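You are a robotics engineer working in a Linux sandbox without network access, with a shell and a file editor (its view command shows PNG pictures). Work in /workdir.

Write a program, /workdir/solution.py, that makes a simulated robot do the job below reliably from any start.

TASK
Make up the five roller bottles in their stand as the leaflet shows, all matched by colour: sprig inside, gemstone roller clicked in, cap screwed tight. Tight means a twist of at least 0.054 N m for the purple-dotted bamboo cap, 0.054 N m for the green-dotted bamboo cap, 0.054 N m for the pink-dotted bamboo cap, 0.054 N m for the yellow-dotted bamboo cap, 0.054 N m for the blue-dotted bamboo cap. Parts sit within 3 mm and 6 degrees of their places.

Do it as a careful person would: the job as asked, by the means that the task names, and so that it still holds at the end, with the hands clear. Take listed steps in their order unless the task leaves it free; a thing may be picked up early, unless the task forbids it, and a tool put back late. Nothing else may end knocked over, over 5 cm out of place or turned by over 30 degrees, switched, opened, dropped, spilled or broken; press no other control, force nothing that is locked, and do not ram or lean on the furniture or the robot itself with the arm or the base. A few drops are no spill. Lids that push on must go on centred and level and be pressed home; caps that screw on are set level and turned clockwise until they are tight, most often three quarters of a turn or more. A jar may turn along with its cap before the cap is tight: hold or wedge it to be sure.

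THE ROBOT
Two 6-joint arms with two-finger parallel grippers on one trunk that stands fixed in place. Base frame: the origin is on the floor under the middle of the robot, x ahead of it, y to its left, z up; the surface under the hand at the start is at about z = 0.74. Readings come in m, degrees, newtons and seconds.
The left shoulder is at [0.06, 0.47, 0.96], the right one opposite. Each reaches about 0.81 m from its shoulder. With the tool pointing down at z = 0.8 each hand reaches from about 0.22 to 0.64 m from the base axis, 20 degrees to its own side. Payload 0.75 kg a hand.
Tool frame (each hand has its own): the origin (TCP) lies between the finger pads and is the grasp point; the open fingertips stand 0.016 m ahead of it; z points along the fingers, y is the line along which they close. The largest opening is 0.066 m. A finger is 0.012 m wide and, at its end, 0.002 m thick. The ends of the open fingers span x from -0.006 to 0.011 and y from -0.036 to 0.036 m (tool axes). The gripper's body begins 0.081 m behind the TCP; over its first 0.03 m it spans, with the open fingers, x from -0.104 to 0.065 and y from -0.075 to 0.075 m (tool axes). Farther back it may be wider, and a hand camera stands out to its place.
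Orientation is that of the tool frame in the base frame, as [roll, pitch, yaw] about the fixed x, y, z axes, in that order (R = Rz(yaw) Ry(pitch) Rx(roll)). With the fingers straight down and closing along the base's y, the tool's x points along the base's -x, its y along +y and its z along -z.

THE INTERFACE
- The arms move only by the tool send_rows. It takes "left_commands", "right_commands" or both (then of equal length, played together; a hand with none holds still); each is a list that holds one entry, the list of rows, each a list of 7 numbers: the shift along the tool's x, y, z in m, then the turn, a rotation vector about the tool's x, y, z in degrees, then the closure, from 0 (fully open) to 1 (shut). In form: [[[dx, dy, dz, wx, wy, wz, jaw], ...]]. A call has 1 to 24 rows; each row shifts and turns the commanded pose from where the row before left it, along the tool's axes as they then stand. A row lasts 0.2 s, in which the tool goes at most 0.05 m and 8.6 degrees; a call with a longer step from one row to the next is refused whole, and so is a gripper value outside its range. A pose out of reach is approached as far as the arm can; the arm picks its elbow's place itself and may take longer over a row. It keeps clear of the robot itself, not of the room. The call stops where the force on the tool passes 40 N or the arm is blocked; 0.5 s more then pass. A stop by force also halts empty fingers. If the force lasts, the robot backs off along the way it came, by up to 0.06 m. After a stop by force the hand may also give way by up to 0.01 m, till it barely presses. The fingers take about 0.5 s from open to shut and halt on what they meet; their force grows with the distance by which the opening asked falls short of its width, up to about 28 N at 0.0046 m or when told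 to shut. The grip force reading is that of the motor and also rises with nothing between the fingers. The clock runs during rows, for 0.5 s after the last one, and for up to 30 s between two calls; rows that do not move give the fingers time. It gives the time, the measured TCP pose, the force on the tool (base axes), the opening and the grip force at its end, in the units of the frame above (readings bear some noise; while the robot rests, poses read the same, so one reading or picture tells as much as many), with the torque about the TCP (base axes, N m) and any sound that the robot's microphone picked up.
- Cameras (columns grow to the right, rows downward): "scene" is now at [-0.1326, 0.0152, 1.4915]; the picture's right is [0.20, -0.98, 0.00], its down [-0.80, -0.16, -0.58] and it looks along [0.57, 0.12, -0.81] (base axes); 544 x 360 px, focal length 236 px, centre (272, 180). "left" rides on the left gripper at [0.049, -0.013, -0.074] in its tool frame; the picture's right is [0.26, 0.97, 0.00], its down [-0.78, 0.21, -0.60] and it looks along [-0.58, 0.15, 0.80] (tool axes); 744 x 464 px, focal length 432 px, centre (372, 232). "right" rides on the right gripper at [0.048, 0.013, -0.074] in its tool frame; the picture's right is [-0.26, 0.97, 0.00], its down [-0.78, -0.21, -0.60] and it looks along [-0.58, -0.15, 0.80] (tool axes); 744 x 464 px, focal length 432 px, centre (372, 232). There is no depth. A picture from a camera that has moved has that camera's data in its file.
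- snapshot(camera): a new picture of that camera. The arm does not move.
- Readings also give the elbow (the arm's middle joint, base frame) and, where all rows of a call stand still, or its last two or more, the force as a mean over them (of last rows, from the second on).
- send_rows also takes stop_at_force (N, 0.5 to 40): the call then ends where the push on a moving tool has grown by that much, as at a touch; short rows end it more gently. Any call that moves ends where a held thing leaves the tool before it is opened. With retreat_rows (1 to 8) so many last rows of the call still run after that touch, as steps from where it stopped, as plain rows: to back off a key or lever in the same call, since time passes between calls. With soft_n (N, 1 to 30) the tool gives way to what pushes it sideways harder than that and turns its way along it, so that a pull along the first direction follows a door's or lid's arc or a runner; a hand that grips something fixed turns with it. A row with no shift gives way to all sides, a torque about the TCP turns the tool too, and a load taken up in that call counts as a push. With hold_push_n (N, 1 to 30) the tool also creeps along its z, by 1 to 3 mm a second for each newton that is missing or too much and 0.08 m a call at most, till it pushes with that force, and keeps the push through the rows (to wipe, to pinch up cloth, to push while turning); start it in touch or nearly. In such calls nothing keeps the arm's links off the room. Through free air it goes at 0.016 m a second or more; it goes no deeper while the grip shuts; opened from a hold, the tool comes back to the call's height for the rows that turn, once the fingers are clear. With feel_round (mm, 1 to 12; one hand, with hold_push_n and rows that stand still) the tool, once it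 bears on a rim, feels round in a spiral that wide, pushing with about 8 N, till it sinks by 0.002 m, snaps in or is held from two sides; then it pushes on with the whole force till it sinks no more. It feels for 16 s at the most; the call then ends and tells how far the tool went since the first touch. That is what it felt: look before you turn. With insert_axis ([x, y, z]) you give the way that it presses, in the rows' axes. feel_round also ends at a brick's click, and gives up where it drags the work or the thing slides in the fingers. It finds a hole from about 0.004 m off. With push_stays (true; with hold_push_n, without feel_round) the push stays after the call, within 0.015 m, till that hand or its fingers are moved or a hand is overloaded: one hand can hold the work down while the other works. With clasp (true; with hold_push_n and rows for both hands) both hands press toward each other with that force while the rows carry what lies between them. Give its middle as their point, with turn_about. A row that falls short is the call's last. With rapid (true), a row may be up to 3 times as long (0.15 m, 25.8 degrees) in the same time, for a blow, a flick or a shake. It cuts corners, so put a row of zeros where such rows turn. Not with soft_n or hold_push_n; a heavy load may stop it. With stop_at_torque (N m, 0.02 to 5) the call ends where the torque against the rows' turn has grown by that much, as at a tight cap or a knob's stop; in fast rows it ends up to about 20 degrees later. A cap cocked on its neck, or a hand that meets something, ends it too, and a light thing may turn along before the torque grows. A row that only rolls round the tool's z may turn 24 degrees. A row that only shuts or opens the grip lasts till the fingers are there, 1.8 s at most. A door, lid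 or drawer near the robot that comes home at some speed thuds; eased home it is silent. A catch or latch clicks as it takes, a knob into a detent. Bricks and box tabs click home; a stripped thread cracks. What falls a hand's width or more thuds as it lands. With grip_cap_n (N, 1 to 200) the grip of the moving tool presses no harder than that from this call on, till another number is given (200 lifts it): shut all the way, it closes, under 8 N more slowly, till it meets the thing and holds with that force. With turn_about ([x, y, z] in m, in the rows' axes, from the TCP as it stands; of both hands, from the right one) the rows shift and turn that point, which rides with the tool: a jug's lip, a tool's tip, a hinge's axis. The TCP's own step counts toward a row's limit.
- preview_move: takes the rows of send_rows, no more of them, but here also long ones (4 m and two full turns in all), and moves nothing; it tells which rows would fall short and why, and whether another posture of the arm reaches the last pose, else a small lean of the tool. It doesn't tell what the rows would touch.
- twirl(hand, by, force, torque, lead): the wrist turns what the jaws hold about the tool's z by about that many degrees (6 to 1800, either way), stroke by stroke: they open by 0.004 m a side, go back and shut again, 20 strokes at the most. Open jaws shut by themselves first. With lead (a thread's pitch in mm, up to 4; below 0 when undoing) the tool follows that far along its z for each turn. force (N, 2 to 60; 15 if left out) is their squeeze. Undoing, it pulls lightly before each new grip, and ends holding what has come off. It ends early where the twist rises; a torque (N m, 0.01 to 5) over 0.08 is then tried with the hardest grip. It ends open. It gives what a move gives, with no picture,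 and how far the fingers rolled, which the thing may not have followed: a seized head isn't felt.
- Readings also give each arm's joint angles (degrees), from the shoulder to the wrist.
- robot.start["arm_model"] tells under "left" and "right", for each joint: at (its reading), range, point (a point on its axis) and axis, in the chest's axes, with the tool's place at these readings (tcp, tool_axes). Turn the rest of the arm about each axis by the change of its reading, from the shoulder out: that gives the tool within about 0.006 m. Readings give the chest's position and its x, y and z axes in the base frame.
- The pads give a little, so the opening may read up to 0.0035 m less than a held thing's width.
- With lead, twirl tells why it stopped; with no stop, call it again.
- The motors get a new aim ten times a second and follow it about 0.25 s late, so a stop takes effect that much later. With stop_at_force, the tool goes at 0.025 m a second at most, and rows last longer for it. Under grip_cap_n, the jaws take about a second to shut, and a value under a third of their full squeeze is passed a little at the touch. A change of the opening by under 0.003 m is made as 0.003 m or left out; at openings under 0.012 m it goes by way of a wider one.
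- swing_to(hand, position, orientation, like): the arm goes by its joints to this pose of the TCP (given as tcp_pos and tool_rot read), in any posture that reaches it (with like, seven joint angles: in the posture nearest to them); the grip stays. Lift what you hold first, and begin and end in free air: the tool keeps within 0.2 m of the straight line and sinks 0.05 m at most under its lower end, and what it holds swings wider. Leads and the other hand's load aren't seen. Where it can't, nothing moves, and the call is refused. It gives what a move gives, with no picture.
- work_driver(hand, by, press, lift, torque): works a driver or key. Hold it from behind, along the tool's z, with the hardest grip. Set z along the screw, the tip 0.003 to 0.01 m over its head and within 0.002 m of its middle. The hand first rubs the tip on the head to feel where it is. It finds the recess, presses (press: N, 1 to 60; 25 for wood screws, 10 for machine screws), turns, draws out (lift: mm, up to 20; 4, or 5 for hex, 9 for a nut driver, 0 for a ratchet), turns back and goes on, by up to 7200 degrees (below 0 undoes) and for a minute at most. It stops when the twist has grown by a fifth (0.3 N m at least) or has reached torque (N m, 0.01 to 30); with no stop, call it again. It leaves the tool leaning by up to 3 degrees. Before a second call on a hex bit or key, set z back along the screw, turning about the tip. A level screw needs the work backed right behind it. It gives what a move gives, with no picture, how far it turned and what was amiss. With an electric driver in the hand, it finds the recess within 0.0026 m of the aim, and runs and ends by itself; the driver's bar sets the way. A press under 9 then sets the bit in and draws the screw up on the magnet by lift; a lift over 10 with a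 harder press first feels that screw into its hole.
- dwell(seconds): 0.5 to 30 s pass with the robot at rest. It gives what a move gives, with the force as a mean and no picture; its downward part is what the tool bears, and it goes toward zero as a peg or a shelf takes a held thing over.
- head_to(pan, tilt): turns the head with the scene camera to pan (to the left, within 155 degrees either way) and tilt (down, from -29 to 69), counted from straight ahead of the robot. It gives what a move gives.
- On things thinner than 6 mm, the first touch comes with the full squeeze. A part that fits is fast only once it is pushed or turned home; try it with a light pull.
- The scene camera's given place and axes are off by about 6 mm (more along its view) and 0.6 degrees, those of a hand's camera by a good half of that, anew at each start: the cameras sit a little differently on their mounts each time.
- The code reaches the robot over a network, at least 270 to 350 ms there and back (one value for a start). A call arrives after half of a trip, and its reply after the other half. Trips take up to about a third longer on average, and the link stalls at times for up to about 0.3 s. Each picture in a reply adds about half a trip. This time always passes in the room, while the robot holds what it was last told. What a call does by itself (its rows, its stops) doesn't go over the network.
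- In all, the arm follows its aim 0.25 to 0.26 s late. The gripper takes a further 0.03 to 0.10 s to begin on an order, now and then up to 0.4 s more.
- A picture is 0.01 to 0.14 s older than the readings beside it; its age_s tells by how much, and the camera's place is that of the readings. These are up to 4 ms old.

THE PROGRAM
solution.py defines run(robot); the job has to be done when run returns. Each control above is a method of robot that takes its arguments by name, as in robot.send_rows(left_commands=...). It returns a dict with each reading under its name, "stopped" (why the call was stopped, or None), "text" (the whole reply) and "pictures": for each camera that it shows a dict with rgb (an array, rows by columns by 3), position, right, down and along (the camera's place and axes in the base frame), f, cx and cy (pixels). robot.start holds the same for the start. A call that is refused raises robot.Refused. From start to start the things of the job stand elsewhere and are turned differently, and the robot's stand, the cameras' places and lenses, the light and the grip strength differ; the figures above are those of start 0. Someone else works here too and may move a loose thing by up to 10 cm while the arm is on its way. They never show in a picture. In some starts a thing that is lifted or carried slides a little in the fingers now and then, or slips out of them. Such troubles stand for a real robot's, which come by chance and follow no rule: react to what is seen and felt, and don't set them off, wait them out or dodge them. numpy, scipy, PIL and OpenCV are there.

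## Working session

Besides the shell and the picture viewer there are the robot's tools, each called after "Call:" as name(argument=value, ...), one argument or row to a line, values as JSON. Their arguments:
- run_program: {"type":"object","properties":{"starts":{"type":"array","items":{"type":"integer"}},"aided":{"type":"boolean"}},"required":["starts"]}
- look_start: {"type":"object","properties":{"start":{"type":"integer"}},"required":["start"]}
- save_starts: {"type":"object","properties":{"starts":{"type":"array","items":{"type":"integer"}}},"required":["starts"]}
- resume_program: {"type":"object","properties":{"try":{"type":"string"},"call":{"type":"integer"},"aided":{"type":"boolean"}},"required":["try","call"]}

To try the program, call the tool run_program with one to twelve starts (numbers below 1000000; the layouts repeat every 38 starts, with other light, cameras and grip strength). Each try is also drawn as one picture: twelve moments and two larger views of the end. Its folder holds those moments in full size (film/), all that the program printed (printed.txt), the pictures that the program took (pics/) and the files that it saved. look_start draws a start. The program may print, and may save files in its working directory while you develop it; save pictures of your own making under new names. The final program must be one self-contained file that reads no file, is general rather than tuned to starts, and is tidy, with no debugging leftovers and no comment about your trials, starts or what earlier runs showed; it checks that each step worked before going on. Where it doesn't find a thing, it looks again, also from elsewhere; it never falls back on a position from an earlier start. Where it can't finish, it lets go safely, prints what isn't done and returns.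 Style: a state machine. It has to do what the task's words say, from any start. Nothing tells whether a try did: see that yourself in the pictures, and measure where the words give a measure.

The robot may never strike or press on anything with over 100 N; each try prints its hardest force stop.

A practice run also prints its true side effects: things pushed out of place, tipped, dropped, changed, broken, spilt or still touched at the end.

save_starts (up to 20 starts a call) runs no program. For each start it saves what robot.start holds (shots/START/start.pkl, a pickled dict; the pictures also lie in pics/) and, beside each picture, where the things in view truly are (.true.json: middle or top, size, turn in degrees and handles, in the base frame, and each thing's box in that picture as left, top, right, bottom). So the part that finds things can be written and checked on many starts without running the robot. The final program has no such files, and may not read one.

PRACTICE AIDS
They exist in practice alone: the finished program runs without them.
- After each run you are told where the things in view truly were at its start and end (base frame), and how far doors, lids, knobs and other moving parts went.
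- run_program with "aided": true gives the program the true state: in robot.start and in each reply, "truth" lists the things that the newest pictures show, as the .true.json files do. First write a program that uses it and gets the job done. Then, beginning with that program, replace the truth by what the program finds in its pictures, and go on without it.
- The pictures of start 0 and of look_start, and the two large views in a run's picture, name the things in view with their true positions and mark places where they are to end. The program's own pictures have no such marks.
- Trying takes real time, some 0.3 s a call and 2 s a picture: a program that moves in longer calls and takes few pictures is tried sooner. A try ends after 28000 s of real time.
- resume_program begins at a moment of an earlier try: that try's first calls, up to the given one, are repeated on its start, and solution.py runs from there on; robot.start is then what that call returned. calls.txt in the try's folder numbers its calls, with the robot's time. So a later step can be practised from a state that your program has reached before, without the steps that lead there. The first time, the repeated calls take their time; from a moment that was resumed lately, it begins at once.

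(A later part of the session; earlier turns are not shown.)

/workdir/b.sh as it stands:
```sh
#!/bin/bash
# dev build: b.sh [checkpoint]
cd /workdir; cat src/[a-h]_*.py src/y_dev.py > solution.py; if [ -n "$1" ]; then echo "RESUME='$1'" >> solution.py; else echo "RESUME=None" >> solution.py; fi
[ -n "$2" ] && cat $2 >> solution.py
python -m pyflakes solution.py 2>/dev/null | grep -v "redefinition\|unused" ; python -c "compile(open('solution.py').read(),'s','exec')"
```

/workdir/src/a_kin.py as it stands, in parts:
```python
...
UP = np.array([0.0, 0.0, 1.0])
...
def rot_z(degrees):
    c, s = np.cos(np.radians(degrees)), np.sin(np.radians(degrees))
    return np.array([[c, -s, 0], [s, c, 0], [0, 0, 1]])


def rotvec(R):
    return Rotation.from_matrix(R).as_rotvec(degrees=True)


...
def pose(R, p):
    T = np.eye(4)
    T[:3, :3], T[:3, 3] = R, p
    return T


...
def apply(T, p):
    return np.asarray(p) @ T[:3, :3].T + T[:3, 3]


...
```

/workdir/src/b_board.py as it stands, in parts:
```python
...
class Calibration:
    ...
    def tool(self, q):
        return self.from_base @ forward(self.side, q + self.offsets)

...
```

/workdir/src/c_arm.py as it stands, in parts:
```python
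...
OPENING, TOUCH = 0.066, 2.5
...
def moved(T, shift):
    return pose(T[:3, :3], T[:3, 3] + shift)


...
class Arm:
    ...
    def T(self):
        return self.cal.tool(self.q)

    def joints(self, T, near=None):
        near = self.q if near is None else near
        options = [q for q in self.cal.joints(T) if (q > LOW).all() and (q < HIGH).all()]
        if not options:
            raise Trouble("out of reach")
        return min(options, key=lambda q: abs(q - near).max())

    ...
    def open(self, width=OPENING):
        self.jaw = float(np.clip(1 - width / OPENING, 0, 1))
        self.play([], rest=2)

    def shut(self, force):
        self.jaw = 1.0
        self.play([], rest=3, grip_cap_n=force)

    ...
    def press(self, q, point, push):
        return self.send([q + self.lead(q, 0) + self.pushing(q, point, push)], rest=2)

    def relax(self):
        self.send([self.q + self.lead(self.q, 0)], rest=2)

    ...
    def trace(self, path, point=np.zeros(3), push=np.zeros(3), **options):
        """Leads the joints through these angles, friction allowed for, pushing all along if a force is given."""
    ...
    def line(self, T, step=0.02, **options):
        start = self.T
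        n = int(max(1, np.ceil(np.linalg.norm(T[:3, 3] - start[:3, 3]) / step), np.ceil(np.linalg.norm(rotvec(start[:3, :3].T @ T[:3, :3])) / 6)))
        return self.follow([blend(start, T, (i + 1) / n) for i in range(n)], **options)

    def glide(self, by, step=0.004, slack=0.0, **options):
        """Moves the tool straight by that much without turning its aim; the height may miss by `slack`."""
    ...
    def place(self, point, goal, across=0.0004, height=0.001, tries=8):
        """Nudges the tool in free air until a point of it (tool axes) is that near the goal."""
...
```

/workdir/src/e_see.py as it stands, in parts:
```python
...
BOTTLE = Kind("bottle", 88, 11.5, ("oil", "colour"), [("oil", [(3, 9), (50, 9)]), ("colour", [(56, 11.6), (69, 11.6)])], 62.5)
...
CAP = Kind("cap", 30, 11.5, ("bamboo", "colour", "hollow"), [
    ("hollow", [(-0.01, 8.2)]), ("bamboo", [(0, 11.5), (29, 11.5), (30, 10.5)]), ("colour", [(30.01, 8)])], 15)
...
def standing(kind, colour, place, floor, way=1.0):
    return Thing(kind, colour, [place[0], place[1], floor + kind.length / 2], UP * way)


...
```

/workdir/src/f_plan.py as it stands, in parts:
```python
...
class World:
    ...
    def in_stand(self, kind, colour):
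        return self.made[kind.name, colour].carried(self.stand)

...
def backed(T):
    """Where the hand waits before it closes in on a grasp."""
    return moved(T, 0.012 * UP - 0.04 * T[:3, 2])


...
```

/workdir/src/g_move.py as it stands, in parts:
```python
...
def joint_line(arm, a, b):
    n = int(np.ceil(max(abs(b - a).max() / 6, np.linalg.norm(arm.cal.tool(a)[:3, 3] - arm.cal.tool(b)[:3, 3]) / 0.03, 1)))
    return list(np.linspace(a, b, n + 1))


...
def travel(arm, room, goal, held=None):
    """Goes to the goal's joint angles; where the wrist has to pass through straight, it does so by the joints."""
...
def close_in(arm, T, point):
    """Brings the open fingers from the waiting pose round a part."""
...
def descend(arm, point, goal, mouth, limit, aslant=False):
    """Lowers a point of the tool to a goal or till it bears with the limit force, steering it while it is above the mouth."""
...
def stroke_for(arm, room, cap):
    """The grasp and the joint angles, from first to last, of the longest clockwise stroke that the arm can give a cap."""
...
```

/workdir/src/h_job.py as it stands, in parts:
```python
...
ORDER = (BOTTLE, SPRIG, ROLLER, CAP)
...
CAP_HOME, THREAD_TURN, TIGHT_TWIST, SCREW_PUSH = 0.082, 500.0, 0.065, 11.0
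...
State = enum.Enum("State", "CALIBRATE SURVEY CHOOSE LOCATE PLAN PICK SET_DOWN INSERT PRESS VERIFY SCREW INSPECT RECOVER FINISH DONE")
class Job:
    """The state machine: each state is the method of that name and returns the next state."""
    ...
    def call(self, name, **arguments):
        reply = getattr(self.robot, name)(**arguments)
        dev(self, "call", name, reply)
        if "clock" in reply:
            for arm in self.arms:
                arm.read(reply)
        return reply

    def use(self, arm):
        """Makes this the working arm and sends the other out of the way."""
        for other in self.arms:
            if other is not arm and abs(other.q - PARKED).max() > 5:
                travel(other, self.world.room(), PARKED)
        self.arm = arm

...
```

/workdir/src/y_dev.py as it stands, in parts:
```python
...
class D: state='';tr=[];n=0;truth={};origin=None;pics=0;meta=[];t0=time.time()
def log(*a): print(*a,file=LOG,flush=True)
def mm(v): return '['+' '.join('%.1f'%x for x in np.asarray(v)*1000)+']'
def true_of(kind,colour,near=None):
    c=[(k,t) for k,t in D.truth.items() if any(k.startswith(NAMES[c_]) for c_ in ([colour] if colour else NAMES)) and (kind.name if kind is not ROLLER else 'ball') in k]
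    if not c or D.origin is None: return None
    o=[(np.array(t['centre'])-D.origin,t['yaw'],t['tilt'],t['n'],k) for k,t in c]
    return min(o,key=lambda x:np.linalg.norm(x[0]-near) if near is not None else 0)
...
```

```bash
cd /workdir; cat src/h_job.py
```

```text
# ---------------------------------------------------------------- the job

WORK_AREA = ((-0.21, -0.41), (0.23, 0.43))
ORDER = (BOTTLE, SPRIG, ROLLER, CAP)
LEAST_MATCH = {BOTTLE: 0.3, SPRIG: 0.3, ROLLER: 0.53, CAP: 0.42}
SQUEEZE = {BOTTLE: 200, SPRIG: 5, ROLLER: 200, CAP: 200}
MOUTH = {BOTTLE: STAND_TOP, SPRIG: NECK_TOP, ROLLER: NECK_TOP, CAP: NECK_TOP + 0.014}
ENTERED = {BOTTLE: STAND_TOP - 0.003, SPRIG: NECK_TOP - 0.026, ROLLER: NECK_TOP - 0.003, CAP: NECK_TOP - 0.003}
FEELING = {kind: [0 * UP] + [level(heading) * radius for radius in radii for heading in np.array([0, 180, 90, 270]) + 30000 * radius]
           for kind, radii in ((BOTTLE, [0.002]), (SPRIG, []), (ROLLER, [0.0012, 0.0024]), (CAP, [0.0012, 0.0024]))}
CAP_HOME, THREAD_TURN, TIGHT_TWIST, SCREW_PUSH = 0.082, 500.0, 0.065, 11.0
MOST_FAILURES = 8

State = enum.Enum("State", "CALIBRATE SURVEY CHOOSE LOCATE PLAN PICK SET_DOWN INSERT PRESS VERIFY SCREW INSPECT RECOVER FINISH DONE")


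class Job:
    """The state machine: each state is the method of that name and returns the next state."""

    def __init__(self, robot):
        self.robot, self.world = robot, World()
        self.arms = [Arm(self, side) for side in ("left", "right")]
        self.arm = self.thing = self.held = self.way = self.picture = None
        self.failures, self.shunned, self.tight, self.given_up = collections.Counter(), [], set(), set()
        self.surveys, self.putting_back, self.inspections = 0, False, 0

    def run(self, state=State.CALIBRATE):
        while state is not State.DONE:
            dev(self, "state", state)
            try:
                state = getattr(self, state.name.lower())()
            except (Trouble, self.robot.Refused) as trouble:
                print(f"{state.name.lower()} ({self.thing}): {trouble}")
                dev(self, "trouble", trouble)
                self.failures[str(self.thing)] += 1
                hopeless = state is State.FINISH or sum(self.failures.values()) > 10 * MOST_FAILURES
                state = State.RECOVER if not hopeless else State.DONE if state is State.FINISH else State.FINISH

    # ------------------------------------------------------------ helpers

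    def call(self, name, **arguments):
        reply = getattr(self.robot, name)(**arguments)
        dev(self, "call", name, reply)
        if "clock" in reply:
            for arm in self.arms:
                arm.read(reply)
        return reply

    def use(self, arm):
        """Makes this the working arm and sends the other out of the way."""
        for other in self.arms:
            if other is not arm and abs(other.q - PARKED).max() > 5:
                travel(other, self.world.room(), PARKED)
        self.arm = arm

    def nearest_arm(self, point):
        return min(self.arms, key=lambda arm: np.linalg.norm(point - arm.cal.shoulder))

    def watch(self, target, wish, without=()):
        """A close picture of a target, by the working arm if that can see it well."""
        room = self.world.room()
        for arm in sorted(self.arms, key=lambda arm: np.linalg.norm(target - arm.cal.shoulder) - 0.08 * (arm is self.arm)):
            q = viewpoint(arm, room, self.world.room(without), target, wish)
            if q is not None:
                self.use(arm)
                arm.open()
                travel(arm, room, q)
                return arm.look()
        raise Trouble("no place to look from")

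    def watch_slot(self, colour, height, back):
        """A close picture of a place in the stand from that side; it also tells where the stand and its bottle are now."""
        target = apply(self.world.stand, [HOLE_X, SLOT_Y[colour], height])
        picture = self.watch(target, lambda way: 4 * np.linalg.norm(way - unit(back)), [(kind.name, colour) for kind in ORDER])
        stand, count = fit_stand(self.world.stand, [picture], fine=False)
        dev(self, "stand", stand, count)
        if count == 0:
            raise Trouble("the stand isn't where it was")
        self.world.stand = stand
        bottle, match = still_there(self.world.seat(BOTTLE, colour), [picture])
        dev(self, "seen", bottle, match)
        if match < LEAST_MATCH[BOTTLE] or np.linalg.norm(bottle.centre - self.world.seat(BOTTLE, colour).centre) > 0.003:
            return picture, None
        return picture, bottle

    def height_on(self, bottle, kind, picture):
        """The height of the foot of a roller or cap on its bottle, and how well it matches there."""
        guesses = [standing(kind, bottle.colour, bottle.centre, height) for height in np.arange(0.08, 0.1, 0.001)]
        thing = max(guesses, key=Sight([picture], guesses[8], fine=False).score)
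        thing = Sight([picture], thing).fit(thing, [UP, unit(np.cross(UP, thing.centre - picture.T[:3, 3]))])
        match = Sight([picture], thing, fine=False).match(thing)
        dev(self, "seen", thing, match)
        return thing.foot[2], match

    def carry(self, goal, like):
        """Takes the held part over a pose, sees how it sits in the fingers, and gives the tool's pose for the goal."""
        arm = self.arm
        travel(arm, self.world.room(), arm.joints(moved(carrying(self.held, goal, like.T), 0.012 * UP), like.q), self.held)
        self.picture = arm.look()
        if arm.width < self.way.pick.grasp.width - 0.006:
            raise Trouble("it slipped out of the fingers")
        held, match = in_hand(self.held, self.picture)
        dev(self, "held", held, match)
        if match > 0.3 and not self.way.pick.grasp.ends and held.kind in (ROLLER, CAP):
            self.held = held
        return carrying(self.held, goal, like.T)

    def let_go(self, gap, away):
        arm = self.arm
        arm.open(arm.width + 2 * gap)
        self.held = None
        arm.glide(0.012 * unit(away[:3, 3] - arm.T[:3, 3]))
        arm.trace([arm.q, *column(arm, arm.q, arm.T[2, 3] + 0.03)[1:]])

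    # ------------------------------------------------------------ states

    def calibrate(self):
        for arm in self.arms:
            if not arm.swing(PARKED):
                raise Trouble("an arm can't get out of the head's view")
        for pan, tilt in (0, 50), (15, 55), (-15, 45), (0, 60):
            self.call("head_to", pan=pan, tilt=tilt)
            board, match = find_board(Picture(self.call("snapshot", camera="scene")["pictures"]["scene"]))
            dev(self, "board", board, match)
            if match > 0.4:
                for arm in self.arms:
                    arm.cal = Calibration(arm.side, board, arm.mount)
                return State.SURVEY
        print("The work board doesn't show; nothing is done.")
        return State.DONE

    def survey(self):
        """Looks the whole work area over, which also calibrates the arms, and notes where everything is."""
        world, pictures = self.world, []
        shift = level(100 * self.surveys) * 0.03 * (self.surveys > 0)
        self.surveys += 1
        for arm in sorted(self.arms, key=lambda arm: arm is not self.arm):
            self.use(arm)
            arm.open()
            taken = []
            for q in survey_postures(arm, shift):
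                travel(arm, world.room(), q)
                taken.append(arm.look())
            if len(arm.cal.views) < 6:
                raise Trouble("too little of the board's grid showed")
            pictures += [arm.placed(picture) for picture in taken]
        world.leaflet = find_leaflet(pictures) or world.leaflet
        world.stand = find_stand(pictures, WORK_AREA)
        if world.stand is None:
            raise Trouble("the stand doesn't show")
        world.loose = []
        for kind in ORDER:
            missing = [colour for colour in COLOURS if (kind.name, colour) not in world.made]
            if kind in (BOTTLE, SPRIG):
                found = [pair for colour in missing for pair in search(kind, colour, pictures, WORK_AREA, 3)[:1]]
            else:
                found = search(kind, None, pictures, WORK_AREA, 16)[:len(missing) + 1] if missing else []
            for thing, match in found:
                thing.colour = thing.colour or colour_of(thing, pictures)
                dev(self, "seen", thing, match)
                if match > LEAST_MATCH[kind]:
                    world.loose.append(thing)
        return State.CHOOSE

    def choose(self):
        """The leaflet's order: all bottles, all sprigs, all rollers, all caps; of each, the hardest to reach first."""
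        world = self.world
        for kind in ORDER:
            for colour in COLOURS:
                if self.failures[f"{colour} {kind.name}"] >= MOST_FAILURES:
                    self.given_up.add(colour)
                if kind is CAP and (CAP.name, colour) in world.made and colour not in self.tight | self.given_up:
                    self.thing = world.in_stand(CAP, colour)
                    return State.SCREW
            wanted = [colour for colour in COLOURS if (kind.name, colour) not in world.made and colour not in self.given_up]
            if not wanted:
                continue
            things = [thing for thing in world.loose if thing.kind is kind and thing.colour in wanted + [None]]
            things = [thing for thing in things if self.failures[str(thing)] < MOST_FAILURES]
            if not things:
                self.failures.update(2 * [f"{colour} {kind.name}" for colour in wanted])
                return State.SURVEY

            def reach(thing):
                seat = world.seat(kind, thing.colour).centre
                return np.linalg.norm(seat - (self.arms[0] if kind is BOTTLE else self.nearest_arm(seat)).cal.shoulder)

            self.thing = min(things, key=lambda thing: (self.failures[str(thing)], -reach(thing) if thing.colour else -9))
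            return State.LOCATE
        self.thing = None
        return State.INSPECT

    def locate(self):
        """Takes a close look at the chosen part, and a second from elsewhere if it isn't just as expected."""
        old, kind = self.thing, self.thing.kind
        target = old.at(kind.length / 2 + kind.mark)
        best = unit(UP + 0.7 * old.axis) if old.colour is None else UP if old.lies else None
        self.picture = self.watch(target, lambda way: 4 * (abs(way[2] - 0.75) if best is None else np.linalg.norm(way - best)), [old])
        pictures = [self.picture]
        thing, match = still_there(old, pictures)
        thing.colour = thing.colour or colour_of(thing, pictures)
        dev(self, "seen", thing, match)
        if match < LEAST_MATCH[kind] or np.linalg.norm(thing.foot - old.foot) > 0.0025 or self.failures[str(old)]:
            first = unit(self.picture.T[:3, 3] - target)
            pictures.append(self.watch(target, lambda way: 8 * abs(np.linalg.norm(way - first) - 0.7), [old]))
            others = [other for other in self.world.loose if other is not old]
            found = [refined(thing, pictures)] + search(kind, old.colour, pictures, (target[:2] - 0.04, target[:2] + 0.04), 3)
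            found = [pair for pair in found if all(np.linalg.norm(pair[0].centre - other.centre) > 0.008 for other in others)]
            thing, match = max(found, key=lambda pair: pair[1], default=(thing, 0.0))
            thing.colour = colour_of(thing, pictures) or old.colour if kind in (ROLLER, CAP) else old.colour
            dev(self, "seen", thing, match)
        self.world.loose.remove(old)
        if match < LEAST_MATCH[kind]:
            self.failures[str(old)] += 1
            return State.SURVEY
        self.world.loose.append(thing)
        self.thing = thing
        return State.CHOOSE if thing.colour != old.colour else State.PLAN

    def plan(self):
        self.way = Planner(self.world, self.arms, self.thing, self.shunned).plan()
        dev(self, "plan", self.way)
        if self.way is None:
            raise Trouble("there is no way to take it")
        return State.PICK

    def pick(self):
        pick, thing = self.way.pick, self.thing
        arm, grasp = pick.arm, pick.grasp
        self.use(arm)
        arm.open(pick.opening)
        travel(arm, self.world.room(), arm.joints(backed(pick.T), pick.q))
        picture = arm.look()
        if views_of(thing, [picture]):
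            seen, match = still_there(thing, [picture])
            dev(self, "seen", seen, match)
            if match < 0.6 * LEAST_MATCH[thing.kind] and not self.failures[str(thing)]:
                raise Trouble("it isn't where it was")
            seen, match = still_there(thing, [picture, self.picture])
            dev(self, "seen", seen, match)
            if match > LEAST_MATCH[thing.kind]:
                thing.centre, thing.axis = seen.centre, seen.axis
        self.shunned.append((arm.side, pick.q))
        close_in(arm, grasp.on(thing, pick.spin), grasp.point)
        arm.shut(SQUEEZE[thing.kind])
        dev(self, "gripped")
        if not -0.0045 < arm.width - grasp.width < 0.003:
            raise Trouble("the fingers closed on something else")
        self.held, self.putting_back = between_pads(thing.carried(inverse(arm.T)), grasp), False
        self.world.loose.remove(thing)
        dev(self, "lifted")
        arm.glide(UP * (0.026 if thing.kind is SPRIG else 0.012))
        dev(self, "lifted")
        self.shunned.pop()
        return State.INSERT if self.way.final else State.SET_DOWN

    def set_down(self):
        arm, goal, put = self.arm, self.way.goal, self.way.put
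        T = self.carry(Thing(goal.kind, goal.colour, goal.centre + 0.015 * UP, goal.axis), put)
        arm.line(moved(T, -0.006 * UP), 0.01)
        descend(arm, self.held.centre, goal.centre - 0.001 * UP, goal.centre[2] + 0.004, TOUCH)
        arm.relax()
        self.thing = Thing(goal.kind, goal.colour, np.r_[apply(arm.T, self.held.centre)[:2], goal.centre[2]], goal.axis)
        self.world.loose.append(self.thing)
        self.let_go((put.opening - put.grasp.width) / 2, backed(arm.T))
        self.failures[f"moving {self.thing}"] += 0.25
        return State.LOCATE if self.failures[f"moving {self.thing}"] < 1 else State.CHOOSE

    def entry(self, seat):
        """The pose in which a part comes to the mouth. A bottle finds its hole best leaning away from the arm."""
        arm, kind = self.arm, seat.kind
        outward, room = unit((seat.centre - arm.cal.shoulder) * [1, 1, 0]), self.world.room()
        for tilt in (9, 6, 3, 0) if kind is BOTTLE else (0,):
            axis = unit(UP + outward * np.tan(np.radians(tilt)))
            foot = np.r_[seat.centre[:2], MOUTH[kind]] - outward * 0.0013 * (tilt > 0)
            entry = Thing(kind, seat.colour, foot + axis * kind.length / 2, axis)
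            T = carrying(self.held, entry, self.way.put.T)
            q = posture(arm, moved(T, 0.024 * UP))[1]
            if q is not None and q[2] > 32 and room.for_hand(arm, moved(T, -0.005 * UP), arm.width)[0] > 0.003:
                break
        return entry

    def insert(self):
        """Lowers the part into or onto its place, trying round about if it meets the rim."""
        arm, kind, colour = self.arm, self.thing.kind, self.thing.colour
        seat = self.world.seat(kind, colour)
        entry = self.entry(seat)
        T = self.carry(entry.carried(moved(np.eye(4), 0.012 * UP)), self.way.put)
        dev(self, "target", seat, entry)
        for offset in FEELING[kind]:
            arm.line(moved(T, offset), 0.006)
            over = np.r_[entry.foot[:2], 0] + offset
            if kind is BOTTLE:
                height = descend(arm, self.held.foot, over + (STAND_TOP - 0.005) * UP, STAND_TOP, 5.5, entry.axis[2] < 0.9999)
            elif kind is SPRIG:
                height = descend(arm, self.held.foot, over + seat.foot[2] * UP, seat.foot[2] + 0.002, TOUCH)
            else:
                height = descend(arm, self.held.foot, over + (seat.foot[2] - 0.001) * UP, MOUTH[kind], 5.5)
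            dev(self, "lowered", offset, height)
            if height < ENTERED[kind]:
                break
            arm.glide(entry.axis * (MOUTH[kind] + 0.012 - height))
        else:
            raise Trouble("it doesn't go in")
        if kind in (ROLLER, CAP):
            return State.PRESS
        if kind is BOTTLE:
            arm.line(carrying(self.held, standing(kind, colour, seat.centre, 0.016), arm.T), 0.004)
            height = descend(arm, self.held.foot, seat.foot, STAND_TOP, 6.5)
            dev(self, "lowered", offset, height)
            if height > HOLE_FLOOR + 0.008:
                raise Trouble("it doesn't go down")
        arm.relax()
        dev(self, "lifted")
        self.world.made[kind.name, colour] = seat.carried(inverse(self.world.stand))
        self.let_go(0.003, moved(arm.T, UP))
        return State.VERIFY

    def press(self):
        """Presses a roller until it clicks, or a cap onto the start of its thread."""
        arm, kind, foot = self.arm, self.thing.kind, self.held.foot
        self.world.made[kind.name, self.thing.colour] = self.world.seat(kind, self.thing.colour).carried(inverse(self.world.stand))
        self.held, q = None, arm.q
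        for force in (4, 8, 11, 14, 17, 20, 24, 28) if kind is ROLLER else (3, 6):
            text = arm.press(q, foot, -force * UP)["text"]
            dev(self, "pressed", force, foot)
            if "snap" in text or "click" in text:
                break
        arm.relax()
        self.let_go(0.003, moved(arm.T, UP))
        return State.VERIFY

    def verify(self):
        """Looks at the part in its place."""
        world, kind, colour = self.world, self.thing.kind, self.thing.colour
        picture, bottle = self.watch_slot(colour, 0.06, (-1, 0, 0.8))
        placed = bottle is not None
        if placed and kind in (ROLLER, CAP):
            height, match = self.height_on(bottle, kind, picture)
            placed = match > 0.3 and height < FOOT_LEVEL[kind.name] + 0.004
        if not placed:
            del world.made[kind.name, colour]
            self.failures[str(self.thing)] += 1
            return State.SURVEY
        return State.CHOOSE

    def screw(self):
        """Turns a cap stroke by stroke, pressing its bottle into the stand, until the twist has risen twice running."""
        colour, world = self.thing.colour, self.world
        room = world.room(without=[(kind.name, colour) for kind in ORDER])
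        cap = standing(CAP, colour, world.in_stand(BOTTLE, colour).centre, CAP_HOME + 0.002)
        (_, grasp, path), arm = max(((stroke_for(arm, room, cap), arm) for arm in self.arms), key=lambda pair: pair[0][0])
        dev(self, "stroke", arm, grasp, path)
        if len(path) < 3:
            raise Trouble("there is no room to turn it")
        self.use(arm)
        first = arm.cal.tool(path[0])
        arm.open(grasp.width + 0.008)
        travel(arm, world.room(), arm.joints(backed(first), path[0]))
        close_in(arm, first, grasp.point)
        turned, rises = 0.0, 0
        while rises < 2 and turned < 1300:
            arm.shut(SQUEEZE[CAP])
            if abs(arm.width - grasp.width) > 0.004:
                raise Trouble("the fingers closed on something else")
            start, push = arm.T, -SCREW_PUSH * UP
            arm.press(arm.q, grasp.point, push)
            stopped = arm.trace(path, grasp.point, push, stop_at_torque=TIGHT_TWIST)["stopped"]
            angle = -rotvec(arm.T[:3, :3] @ start[:3, :3].T)[2] % 360
            angle = angle if angle < 300 else 0.0
            turned += max(angle, 20.0)
            dev(self, "turned", angle, stopped, grasp.point)
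            rises += bool(stopped) and turned > THREAD_TURN
            arm.relax()
            arm.open(grasp.width + 0.008)
            if rises < 2:
                arm.trace([arm.q] + path[:int(angle / 8) + 1][::-1])
                arm.place(grasp.point, apply(first, grasp.point), 0.0008, 0.0015, 4)
        self.let_go(0.0, moved(arm.T, UP))
        picture, bottle = self.watch_slot(colour, 0.08, (-1, 0, 0.6))
        if rises < 2 or bottle is None or self.height_on(bottle, CAP, picture)[0] > CAP_HOME + 0.002:
            raise Trouble("the cap isn't tight")
        self.tight.add(colour)
        return State.CHOOSE

    def inspect(self):
        return State.FINISH

    def recover(self):
        """Puts back what the hand still holds, gets it clear, and looks anew."""
        arm = self.arm
        if arm is None:
            return State.CALIBRATE
        lost = self.held is not None and arm.width < self.way.pick.grasp.width - 0.006
        if self.held is not None and not lost and not self.putting_back:
            self.putting_back, self.way = True, self.way._replace(put=self.way.pick, goal=self.thing, final=False)
            return State.SET_DOWN
        lost = self.held is not None
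        self.let_go(0.004, backed(arm.T))
        return State.SURVEY if lost or self.thing is None or self.world.stand is None else State.CHOOSE

    def finish(self):
        self.use(None)
        for colour in COLOURS:
            missing = [kind.name for kind in ORDER if (kind.name, colour) not in self.world.made]
            if missing or colour not in self.tight:
                print(f"Not done, {colour}: " + (", ".join(missing) + " not in place" if missing else "cap not known to be tight"))
        return State.DONE


def run(robot):
    Job(robot).run()
```

```bash
cd /workdir; cat src/x26.py; echo ------; cat src/x24.py; echo -----; tail -25 runs/038_start0/log.txt | cut -c1-200
```

```text
def _screw(self):
    colour, world = self.thing.colour, self.world
    room = world.room(without=[(kind.name, colour) for kind in ORDER])
    cap = standing(CAP, colour, world.in_stand(BOTTLE, colour).centre, CAP_HOME + 0.002)
    (_, grasp, path), arm = max(((stroke_for(arm, room, cap), arm) for arm in self.arms), key=lambda pair: pair[0][0])
    self.use(arm);L=self.arms[0]
    first = arm.cal.tool(path[0])
    arm.open(grasp.width + 0.008)
    travel(arm, world.room(), arm.joints(backed(first), path[0]))
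    close_in(arm, first, grasp.point)
    def tr(tag):
        self.call('snapshot',camera=arm.side);c,b=(true_of(k,colour) for k in(CAP,BOTTLE))
        log('RES',tag,'cap z%.0f yaw %d bottle %d tilt %d rel %d'%(c[0][2]*1000,c[1],b[1],b[2],(b[1]-c[1])%360),'' if c[3]==b[3]==D.n else 'old');return (b[1]-c[1])%360
    def back():
        arm.relax();arm.open(grasp.width + 0.008);arm.trace(joint_line(arm,arm.q,path[0]) if abs(arm.q-path[0]).max()<45 else [arm.q]+path[::-1]);arm.place(grasp.point, apply(first, grasp.point), 0.0008, 0.0015, 4)
    for i in range(4):
        arm.shut(200);arm.press(arm.q, grasp.point, -10*UP);arm.trace(path if i<3 else path[:-1], grasp.point, -10*UP);back()
    tr('before')
    bottle=world.in_stand(BOTTLE,colour);other=np.vstack([apply(arm.cal.tool(q),hand_points(0.03)) for q in path[:7:2]]);best=None
    for lean in (60,70,80):
        for roll in (0,180):
            g=Grasp(BOTTLE,lean,roll,0.042)
            for h in reachable(L,bottle,g):
                h=cleared(h,room,(0.004,))
                if h:
                    d=np.linalg.norm(apply(h.T,hand_points(0.03))[::2,None]-other[None,::2],axis=-1).min();c=h.cost-200*min(d,0.03)
                    if best is None or c<best[0]: best=(c,h,d)
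    _,h,d=best;log('RES hold',hs(h),'gap %.0f'%(d*1000))
    L.open(h.opening);wait=moved(h.T,-0.07*h.T[:3,2]+0.01*UP)
    travel(L,world.room(),L.joints(moved(wait,-0.02*h.T[:3,2]),h.q));L.line(backed(h.T));close_in(L,h.T,h.grasp.point);L.shut(200);log('RES w',L.width);tr('held')
    for lim in (0.02,0.02,0.03,0.04,0.05,0.06,0.07,0.085,0.1,0.12,0.15):
        arm.shut(200);arm.relax();start=arm.T;c=apply(start,grasp.point)
        poses=[pose(np.eye(3),c)@pose(rot_z(-1.7*(i+1)),np.zeros(3))@pose(np.eye(3),-c)@start for i in range(24)]
        r=arm.follow(poses,stop_at_torque=lim);angle=-rotvec(arm.T[:3,:3]@start[:3,:3].T)[2]
        rel=tr('lim %.3f %s turned %.1f Mz %.2f L %.2f'%(lim,bool(r['stopped']),angle,arm.torque[2],L.torque[2]));back()
    tr('end')
    return State.DONE
Job.screw=_screw
Job.recover=lambda self: State.DONE
------
ORDER=(SPRIG,)
def _plan(self):
    P=Planner(self.world,self.arms,self.thing);h=sorted((p._replace(cost=p.cost+g.cost) for a in self.arms for g in P.fitting for p in P.picks(a,g)),key=lambda h:h.cost)
    self.way=Plan(0,h[0],h[0],self.thing,False);return State.PICK
def _pick(self):
    pick, thing = self.way.pick, self.thing
    arm, grasp = pick.arm, pick.grasp
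    self.use(arm);arm.open(pick.opening)
    travel(arm, self.world.room(), arm.joints(backed(pick.T), pick.q))
    seen,match=still_there(thing,[arm.look(),self.picture])
    if match>0.3: thing.centre=seen.centre
    close_in(arm, grasp.on(thing, pick.spin), grasp.point)
    out=[]
    for w0 in (16,16,16,10.5,10.5,10.5):
        arm.open(w0/1000);arm.jaw=1-5.6/66;arm.play([],rest=2,grip_cap_n=200);out.append('%.1f/%.1f'%(arm.width*1000,arm.squeeze))
    arm.open(0.016)
    log('RES',thing.colour,' | '.join(out))
    self.let_go(0,backed(arm.T))
    if len(self.given_up)==2:
        for w0 in (16,12.5,10.5,9):
            out=[]
            for i in range(10): arm.open(w0/1000);a=arm.width;arm.open(0.0056);out.append('%.1f>%.1f'%(a*1000,arm.width*1000))
            log('RES empty',w0,' '.join(out))
    self.given_up.add(thing.colour)
    return State.CHOOSE
Job.plan,Job.pick=_plan,_pick
_s=Job.survey
def _survey(self):
    global ORDER
    ORDER=(BOTTLE,SPRIG,ROLLER,CAP);r=_s(self);ORDER=(SPRIG,);self.given_up={'green'};return r
Job.survey=_survey

Job.recover=lambda self: State.DONE
Job.finish=lambda self: State.DONE
-----
1109  STOP stopped in row 21 (right hand): the torque grew by the amount asked; the commanded pose is
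RES lim 0.020 True turned 33.2 Mz -0.11 L 0.03 cap z98 yaw 31 bottle 38 tilt 1 rel 7 
1118  STOP stopped in row 18 (right hand): the torque grew by the amount asked; the commanded pose is
RES lim 0.020 True turned 26.6 Mz -0.16 L 0.06 cap z98 yaw 11 bottle 38 tilt 2 rel 27 
1127  STOP stopped in row 3 (right hand): the torque grew by the amount asked; the commanded pose is 
RES lim 0.030 True turned 0.7 Mz -0.02 L 0.01 cap z99 yaw 11 bottle 39 tilt 1 rel 28 
1137  STOP stopped in row 2 (right hand): the torque grew by the amount asked; the commanded pose is 
RES lim 0.040 True turned 0.6 Mz -0.11 L 0.02 cap z98 yaw 11 bottle 39 tilt 2 rel 28 
1148  STOP stopped in row 2 (right hand): the torque grew by the amount asked; the commanded pose is 
RES lim 0.050 True turned 0.5 Mz -0.03 L 0.00 cap z98 yaw 11 bottle 39 tilt 1 rel 28 
1157  STOP stopped in row 3 (right hand): the torque grew by the amount asked; the commanded pose is 
RES lim 0.060 True turned 0.5 Mz -0.10 L 0.03 cap z98 yaw 12 bottle 39 tilt 2 rel 27 
1168  STOP stopped in row 3 (right hand): the torque grew by the amount asked; the commanded pose is 
RES lim 0.070 True turned 0.7 Mz -0.05 L -0.04 cap z98 yaw 12 bottle 39 tilt 2 rel 27 
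1177  STOP stopped in row 3 (right hand): the torque grew by the amount asked; the commanded pose is 
RES lim 0.085 True turned 0.8 Mz -0.11 L 0.03 cap z98 yaw 12 bottle 39 tilt 2 rel 27 
1188  STOP stopped in row 3 (right hand): the torque grew by the amount asked; the commanded pose is 
RES lim 0.100 True turned 0.7 Mz -0.12 L 0.15 cap z98 yaw 12 bottle 40 tilt 2 rel 28 
1197  MOVED heather roller bottle since 1196 [46.0 -3.0 50.0] -> [44.0 -5.0 51.0] 2
1197  STOP stopped in row 17 (right hand): the torque grew by the amount asked; the commanded pose is
RES lim 0.120 True turned 24.8 Mz -0.11 L -0.02 cap z98 yaw 12 bottle 39 tilt 2 rel 27 
1206  STOP stopped in row 14 (right hand): the torque grew by the amount asked; the commanded pose is
RES lim 0.150 True turned 20.7 Mz -0.09 L -0.06 cap z99 yaw 12 bottle 39 tilt 3 rel 27 
RES end cap z98 yaw 12 bottle 39 tilt 3 rel 27 
END 1212 t=454
```

```bash
cd /workdir; cat > src/x28.py <<'EOF'
def _screw(self):
    colour, world = self.thing.colour, self.world
    room = world.room(without=[(kind.name, colour) for kind in ORDER])
    cap = standing(CAP, colour, world.in_stand(BOTTLE, colour).centre, CAP_HOME + 0.002)
    (_, grasp, path), arm = max(((stroke_for(arm, room, cap), arm) for arm in self.arms), key=lambda pair: pair[0][0])
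    self.use(arm);log('RES',arm.side,grasp.lean,grasp.roll,len(path))
    first = arm.cal.tool(path[0])
    arm.open(grasp.width + 0.008)
    travel(arm, world.room(), arm.joints(backed(first), path[0]))
    close_in(arm, first, grasp.point)
    def tr(tag):
        self.call('snapshot',camera=arm.side);c,b=(true_of(k,colour) for k in(CAP,BOTTLE))
        log('RES',tag,'cap',mm(c[0]),'yaw %d bottle %d tilt %d rel %d'%(c[1],b[1],b[2],(b[1]-c[1])%360),'' if c[3]==b[3]==D.n else 'old');return c[0]
    def back():
        arm.relax();arm.open(grasp.width + 0.008);arm.trace(joint_line(arm,arm.q,path[0]) if abs(arm.q-path[0]).max()<45 else [arm.q]+path[::-1]);arm.place(grasp.point, apply(first, grasp.point), 0.0008, 0.0015, 4)
    for i in range(4):
        arm.shut(200);arm.press(arm.q, grasp.point, -5*UP);arm.trace(path, grasp.point, -5*UP);back()
        c=tr('run %d'%i)
    tip=np.array([0.004 if grasp.lean==0 else 0.0 if grasp.roll else 0.008,0,0.016])
    top=np.r_[c[:2],CAP_HOME+0.031]
    R=arm.cal.tool(path[len(path)//2-3])[:3,:3]
    T0=pose(R,top-R@tip)
    arm.glide(0.03*UP);arm.open(0.014)
    for P in (15,20,25,30,25):
        arm.line(moved(T0,0.008*UP));arm.place(tip,top+0.006*UP,0.0005,0.001)
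        z=descend(arm,tip,top-0.004*UP,top[2],TOUCH);q=arm.q
        for f in (P/2,P): arm.press(q,tip,-f*UP)
        tr('pressed %d z %.1f tip %s F %s Mz %.2f'%(P,z*1000,mm(apply(arm.T,tip)),arm.force,arm.torque[2]))
        start=arm.cal.tool(q);c=apply(start,tip);pp=[q]
        for i in range(16): pp.append(arm.joints(pose(np.eye(3),c)@pose(rot_z(-3*(i+1)),np.zeros(3))@pose(np.eye(3),-c)@start,pp[-1]))
        for k in (0,8):
            arm.trace(pp[k:k+9],tip,-P*UP)
            tr('  turned %.0f tip %s F %s Mz %.2f'%(-rotvec(arm.T[:3,:3]@start[:3,:3].T)[2],mm(apply(arm.T,tip)),arm.force,arm.torque[2]))
        arm.relax();arm.glide(0.008*UP)
    tr('end')
    return State.DONE
Job.screw=_screw
Job.recover=lambda self: State.DONE
EOF
./b.sh 031_start0/ck_1049.pkl src/x28.py
```

```text
(no output)
```

Call:
resume_program(
  try="031_start0",
  call=1049,
  aided=true,
)

```text
start 0: the program ran to its end; ended at 1913 s after 145 calls; force stops 0; side effects: none; picture: runs/040_start0/film.png
truly, at the start (base frame, m): lavender roller bottle middle [0.364, 0.353, 0.784], turned 82.0 degrees; rosemary roller bottle middle [0.614, 0.228, 0.784], turned 82.0 degrees; heather roller bottle middle [0.529, 0.145, 0.793], turned 61.0 degrees; goldenrod roller bottle middle [0.408, 0.192, 0.793], turned 128.0 degrees; goldenrod sprig middle [0.35, 0.265, 0.78], turned -90.0 degrees; cornflower roller bottle middle [0.561, 0.19, 0.793], turned 174.0 degrees; amethyst roller ball middle [0.594, -0.289, 0.747], turned -38.0 degrees; purple-dotted bamboo cap middle [0.482, -0.181, 0.761], turned -63.0 degrees; green-dotted bamboo cap middle [0.492, -0.277, 0.761], turned 45.0 degrees; pink-dotted bamboo cap middle [0.408, -0.273, 0.761], turned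 -25.0 degrees; yellow-dotted bamboo cap middle [0.547, -0.211, 0.761], turned 98.0 degrees; blue-dotted bamboo cap middle [0.39, -0.175, 0.761], turned -153.0 degrees; roller bottle stand middle [0.465, -0.015, 0.763], turned -90.0 degrees; blue work board middle [0.425, -0.015, 0.753], turned -90.0 degrees; candle cup middle [0.53, 0.445, 0.766], turned -90.0 degrees; candle cup middle [0.61, 0.445, 0.766], turned -90.0 degrees
truly, at the end (base frame, m): lavender roller bottle middle [0.47, 0.077, 0.799], turned -64.0 degrees; rosemary roller bottle middle [0.47, 0.031, 0.799], turned 56.0 degrees; heather roller bottle middle [0.47, -0.016, 0.799], turned -13.0 degrees; goldenrod roller bottle middle [0.47, -0.061, 0.799], turned -6.0 degrees; cornflower roller bottle middle [0.47, -0.107, 0.799], turned -162.0 degrees; amethyst roller ball middle [0.47, 0.077, 0.846], turned 43.0 degrees; purple-dotted bamboo cap middle [0.482, -0.181, 0.761], turned -63.0 degrees; jade roller ball middle [0.47, 0.031, 0.846], turned -156.0 degrees; green-dotted bamboo cap middle [0.492, -0.277, 0.761], turned 45.0 degrees; pink-dotted bamboo cap middle [0.47, -0.016, 0.847], turned -38.0 degrees; citrine roller ball middle [0.47, -0.061, 0.846], turned -176.0 degrees; blue-dotted bamboo cap middle [0.39, -0.175, 0.761], turned -153.0 degrees; roller bottle stand middle [0.465, -0.015, 0.763], turned -90.0 degrees; blue work board middle [0.425, -0.015, 0.753], turned -90.0 degrees; roller bottle leaflet middle [0.719, -0.039, 0.873], turned -93.0 degrees; candle cup middle [0.53, 0.445, 0.766], turned -90.0 degrees
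```

```bash
cd /workdir; grep -E "RES|STOP|TROUBLE|END|TEXT" runs/040_start0/log.txt | cut -c1-200
```

```text
RES right 38 0 17
RES run 0 cap [45.0 1.0 101.0] yaw 75 bottle 46 tilt 0 rel 331 
RES run 1 cap [44.0 1.0 100.0] yaw -57 bottle 41 tilt 0 rel 98 
RES run 2 cap [45.0 1.0 99.0] yaw 176 bottle 36 tilt 0 rel 220 
RES run 3 cap [44.0 0.0 98.0] yaw 50 bottle 31 tilt 0 rel 341 
RES pressed 15 z 114.0 tip [42.5 -0.6 113.2] F [-1.6 -0.8 16. ] Mz -0.02 cap [44.0 0.0 98.0] yaw 50 bottle 32 tilt 0 rel 342 
RES   turned 24 tip [40.9 -2.4 113.4] F [ 1.4  0.6 12.3] Mz -0.01 cap [42.0 -3.0 98.0] yaw 26 bottle 30 tilt 2 rel 4 
RES   turned 48 tip [42.1 -0.3 113.3] F [-0.9 -2.3 18.2] Mz 0.06 cap [43.0 -1.0 97.0] yaw 16 bottle 26 tilt 1 rel 10 
RES pressed 20 z 113.8 tip [42.8 -1.2 112.9] F [ 0.3  1.9 20.6] Mz -0.06 cap [44.0 -2.0 97.0] yaw 16 bottle 26 tilt 1 rel 10 
RES   turned 24 tip [40.7 -3.8 113.1] F [ 1.4  2.3 17.5] Mz 0.06 cap [42.0 -3.0 98.0] yaw 13 bottle 24 tilt 2 rel 11 
RES   turned 48 tip [42.3 -1.9 112.8] F [-2.1 -2.3 23.4] Mz 0.06 cap [43.0 -2.0 97.0] yaw 3 bottle 18 tilt 1 rel 15 
RES pressed 25 z 113.6 tip [44.3 -0.2 112.9] F [ 1.   1.5 27.9] Mz -0.02 cap [43.0 -2.0 97.0] yaw 4 bottle 19 tilt 1 rel 15 
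RES   turned 24 tip [42.8 -3.2 113.0] F [ 2.7  3.7 23.1] Mz 0.01 cap [43.0 -3.0 97.0] yaw -1 bottle 14 tilt 2 rel 15 
RES   turned 49 tip [42.5 -2.7 112.8] F [-1.7 -3.9 27.6] Mz 0.10 cap [42.0 -2.0 97.0] yaw -8 bottle 10 tilt 2 rel 18 
RES pressed 30 z 113.8 tip [42.7 -0.7 112.6] F [ 1.4  1.3 33.8] Mz -0.08 cap [43.0 0.0 97.0] yaw -8 bottle 10 tilt 1 rel 18 
RES   turned 24 tip [41.2 -2.9 112.7] F [ 3.2  1.6 29.3] Mz 0.03 cap [42.0 -2.0 97.0] yaw -18 bottle 4 tilt 2 rel 22 
RES   turned 49 tip [40.4 -2.8 112.9] F [-2.4 -4.1 32.2] Mz 0.05 cap [41.0 -2.0 97.0] yaw -28 bottle -3 tilt 2 rel 25 
RES pressed 25 z 113.5 tip [43.5 -1.2 112.6] F [ 2.3  2.8 27.9] Mz 0.00 cap [44.0 -1.0 97.0] yaw -28 bottle -3 tilt 1 rel 25 
RES   turned 24 tip [41.9 -3.5 112.7] F [ 2.2  3.2 23.7] Mz 0.09 cap [43.0 -2.0 97.0] yaw -32 bottle -7 tilt 1 rel 25 
RES   turned 49 tip [43.3 -2.8 112.8] F [-3.  -3.5 28.8] Mz 0.07 cap [44.0 -2.0 97.0] yaw -38 bottle -13 tilt 1 rel 25 
RES end cap [45.0 -1.0 98.0] yaw -38 bottle -13 tilt 0 rel 25 
END 1194 t=307
```

```bash
cd /workdir; sed -n 14,35p src/x27.py; grep RES runs/039_start0/log.txt | cut -c1-170 | head -30; echo; sed -n 14,33p src/x25.py;  grep RES runs/037_start0/log.txt | cut -c1-170 | head -24
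```

```text
    def back():
        arm.relax();arm.open(grasp.width + 0.008);arm.trace(joint_line(arm,arm.q,path[0]) if abs(arm.q-path[0]).max()<45 else [arm.q]+path[::-1]);arm.place(grasp.point, apply(first, grasp.point), 0.0008, 0.0015, 4)
    for i in range(4):
        arm.shut(200);arm.press(arm.q, grasp.point, -10*UP);arm.trace(path if i<3 else path[:-1], grasp.point, -10*UP);back()
    tr('before')
    mid=len(path)//2-4;first=arm.cal.tool(path[mid]);arm.trace([arm.q]+path[:mid+1]);arm.place(grasp.point, apply(first, grasp.point), 0.0008, 0.0015, 4)
    for al,push,lim in ((5,6,0.09),(5,6,0.09),(7,6,0.09),(7,6,0.09),(9,6,0.09),(7,6,0.13),(7,9,0.13),(9,9,0.13),(7,3,0.13),(9,6,0.2)):
        arm.shut(200);start=arm.T;c=np.r_[cap.centre[:2],0.017]
        y=turn(UP,-25)@start[:3,1]*[1,1,0];y=unit(y*np.sign(y[1]))
        about=lambda R:pose(np.eye(3),c)@pose(R,np.zeros(3))@pose(np.eye(3),-c)
        tilt=lambda a:about(turn(np.cross(UP,y),a))
        qs=[arm.q]+[arm.joints(tilt(a)@start) for a in np.linspace(0,al,4)[1:]]
        arm.trace(qs,grasp.point,-push*UP,rest=2);tr(' tilted %d F %s M %s'%(al,arm.force,arm.torque*10))
        s2=arm.T;qs=qs[-1:]+[arm.joints(tilt(al)@about(rot_z(-3*(i+1)))@start) for i in range(18)]
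        r=arm.trace(qs,grasp.point,-push*UP,stop_at_torque=lim);angle=-rotvec(arm.T[:3,:3]@s2[:3,:3].T)[2]
        rel=tr('al %d push %d lim %.2f %s turned %.1f Mz %.2f stand %s'%(al,push,lim,bool(r['stopped']),angle,arm.torque[2],mm(np.array(D.truth['roller bottle stand']['centre'])-D.origin)))
        arm.trace([arm.q,arm.joints(about(rot_z(-angle))@start)],grasp.point,-2*UP);arm.relax();arm.open(grasp.width + 0.008)
        arm.trace(joint_line(arm,arm.q,path[mid]));arm.place(grasp.point, apply(first, grasp.point), 0.0008, 0.0015, 4)
    tr('end')
    return State.DONE
Job.screw=_screw
Job.recover=lambda self: State.DONE
RES before cap z98 yaw 62 bottle 38 tilt 0 rel 336 
RES  tilted 5 F [3.  2.6 4.7] M [-0.1  1.2  0.3] cap z98 yaw 62 bottle 37 tilt 5 rel 335 
RES al 5 push 6 lim 0.09 False turned 52.9 Mz 0.06 stand [40.0 0.0 14.0] cap z98 yaw 11 bottle 25 tilt 5 rel 14 
RES  tilted 5 F [3.1 2.5 4. ] M [0.  1.1 0.8] cap z98 yaw 8 bottle 23 tilt 5 rel 15 
RES al 5 push 6 lim 0.09 False turned 52.8 Mz 0.08 stand [40.0 0.0 14.0] cap z98 yaw -46 bottle -29 tilt 5 rel 17 
RES  tilted 7 F [3.1 2.6 4.2] M [-0.1  1.5  0.3] cap z98 yaw -51 bottle -33 tilt 6 rel 18 
RES al 7 push 6 lim 0.09 False turned 52.0 Mz 0.15 stand [40.0 0.0 14.0] cap z98 yaw -104 bottle -83 tilt 6 rel 21 
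RES  tilted 7 F [3.9 3.  3.5] M [0.3 1.1 0.2] cap z98 yaw -107 bottle -86 tilt 6 rel 21 
RES al 7 push 6 lim 0.09 False turned 52.2 Mz 0.09 stand [40.0 0.0 14.0] cap z98 yaw -159 bottle -137 tilt 6 rel 22 
RES  tilted 9 F [3.6 2.6 4. ] M [0.2 1.5 0.8] cap z98 yaw -162 bottle -140 tilt 8 rel 22 
RES al 9 push 6 lim 0.09 False turned 51.4 Mz 0.20 stand [40.0 0.0 14.0] cap z98 yaw 163 bottle -170 tilt 8 rel 27 
RES  tilted 7 F [3.6 2.7 3.9] M [ 1.5 -0.6 -0.6] cap z98 yaw 161 bottle -171 tilt 7 rel 28 
RES al 7 push 6 lim 0.13 False turned 52.2 Mz 0.02 stand [39.0 0.0 14.0] cap z98 yaw 106 bottle 133 tilt 6 rel 27 
RES  tilted 7 F [3.9 3.2 5.1] M [ 0.9 -0.1  0.3] cap z98 yaw 108 bottle 135 tilt 7 rel 27 
RES al 7 push 9 lim 0.13 False turned 53.3 Mz -0.05 stand [39.0 0.0 14.0] cap z98 yaw 58 bottle 85 tilt 6 rel 27 
RES  tilted 9 F [3.6 2.  6.7] M [ 1.   0.3 -0.9] cap z98 yaw 57 bottle 84 tilt 7 rel 27 
RES al 9 push 9 lim 0.13 True turned 18.5 Mz 0.03 stand [39.0 0.0 14.0] cap z98 yaw 46 bottle 74 tilt 8 rel 28 
RES  tilted 7 F [ 3.9  3.2 -0.1] M [0.4 0.9 0.3] cap z98 yaw 49 bottle 76 tilt 6 rel 27 
RES al 7 push 3 lim 0.13 False turned 52.8 Mz 0.03 stand [39.0 0.0 14.0] cap z98 yaw -4 bottle 23 tilt 5 rel 27 
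RES  tilted 9 F [3.8 2.9 5. ] M [-0.1  1.2  0. ] cap z98 yaw -8 bottle 19 tilt 8 rel 27 
RES al 9 push 6 lim 0.20 True turned 33.2 Mz -0.07 stand [39.0 0.0 14.0] cap z98 yaw -27 bottle 0 tilt 7 rel 27 
RES end cap z97 yaw -25 bottle 1 tilt 0 rel 26 

    for i in range(14):
        arm.shut(200)
        start=arm.T;lat=LAT[colour]*(turned>400);push=-10*UP+lat*inward
        arm.press(arm.q, grasp.point, push);m0=arm.torque[2]
        lim=lims[0] if lat else 0.065
        stopped = arm.trace(path, grasp.point, push, stop_at_torque=lim)["stopped"]
        angle = -rotvec(arm.T[:3, :3] @ start[:3, :3].T)[2] % 360;angle = angle if angle < 300 else 0.0
        turned += angle
        log('RES',colour,'lat',lat,'lim',lim,'m0 %.2f'%m0,'tz %.2f'%(arm.torque@arm.T[:3,2]),'stand',mm(np.array(D.truth['roller bottle stand']['centre'])-D.origin))
        dev(self, "turned", angle, stopped, grasp.point)
        arm.relax();arm.open(grasp.width + 0.008)
        if lat and (stopped or turned>700): lims=lims[1:]
        if not lims: break
        arm.trace([arm.q] + path[:int(angle / 8) + 1][::-1])
        arm.place(grasp.point, apply(first, grasp.point), 0.0008, 0.0015, 4)
    self.let_go(0.0, moved(arm.T, UP))
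    picture, bottle = self.watch_slot(colour, 0.08, (-1, 0, 0.6))
    self.tight.add(colour)
    return State.CHOOSE if len(self.tight)<3 else State.DONE
Job.screw=_screw
RES pink lat 0.0 lim 0.065 m0 -0.05 tz -0.01 stand [40.0 0.0 14.0]
RES pink lat 0.0 lim 0.065 m0 0.01 tz -0.03 stand [40.0 0.0 14.0]
RES pink lat 0.0 lim 0.065 m0 0.03 tz -0.05 stand [40.0 0.0 14.0]
RES pink lat 0.0 lim 0.065 m0 0.00 tz -0.04 stand [40.0 0.0 14.0]
RES pink lat 3.5 lim 0.04 m0 -0.01 tz 0.00 stand [40.0 0.0 14.0]
RES pink lat 3.5 lim 0.065 m0 0.01 tz -0.18 stand [39.0 0.0 14.0]
RES pink lat 3.5 lim 0.065 m0 -0.05 tz -0.03 stand [39.0 0.0 14.0]
RES pink lat 3.5 lim 0.065 m0 -0.01 tz -0.17 stand [39.0 0.0 14.0]
RES pink lat 3.5 lim 0.09 m0 0.00 tz -0.19 stand [39.0 0.0 14.0]
RES pink lat 3.5 lim 0.09 m0 -0.07 tz -0.10 stand [39.0 0.0 14.0]
RES pink lat 3.5 lim 0.12 m0 -0.07 tz -0.19 stand [39.0 0.0 14.0]
1211 PRESS green cap t=1765
RES green lat 0.0 lim 0.065 m0 0.02 tz 0.02 stand [39.0 2.0 14.0]
RES green lat 0.0 lim 0.065 m0 -0.04 tz -0.03 stand [39.0 2.0 14.0]
RES green lat 0.0 lim 0.065 m0 0.02 tz 0.03 stand [39.0 2.0 14.0]
RES green lat 0.0 lim 0.065 m0 0.01 tz -0.02 stand [39.0 2.0 14.0]
RES green lat 5.0 lim 0.04 m0 -0.04 tz -0.04 stand [39.0 2.0 14.0]
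RES green lat 5.0 lim 0.065 m0 0.05 tz 0.01 stand [39.0 1.0 14.0]
RES green lat 5.0 lim 0.065 m0 0.04 tz -0.09 stand [39.0 1.0 14.0]
RES green lat 5.0 lim 0.065 m0 -0.01 tz -0.02 stand [39.0 1.0 14.0]
RES green lat 5.0 lim 0.065 m0 0.06 tz -0.06 stand [39.0 1.0 14.0]
RES green lat 5.0 lim 0.09 m0 0.02 tz -0.01 stand [39.0 1.0 14.0]
RES green lat 5.0 lim 0.09 m0 0.04 tz -0.07 stand [39.0 1.0 14.0]
RES green lat 5.0 lim 0.12 m0 -0.01 tz -0.03 stand [39.0 1.0 14.0]
```

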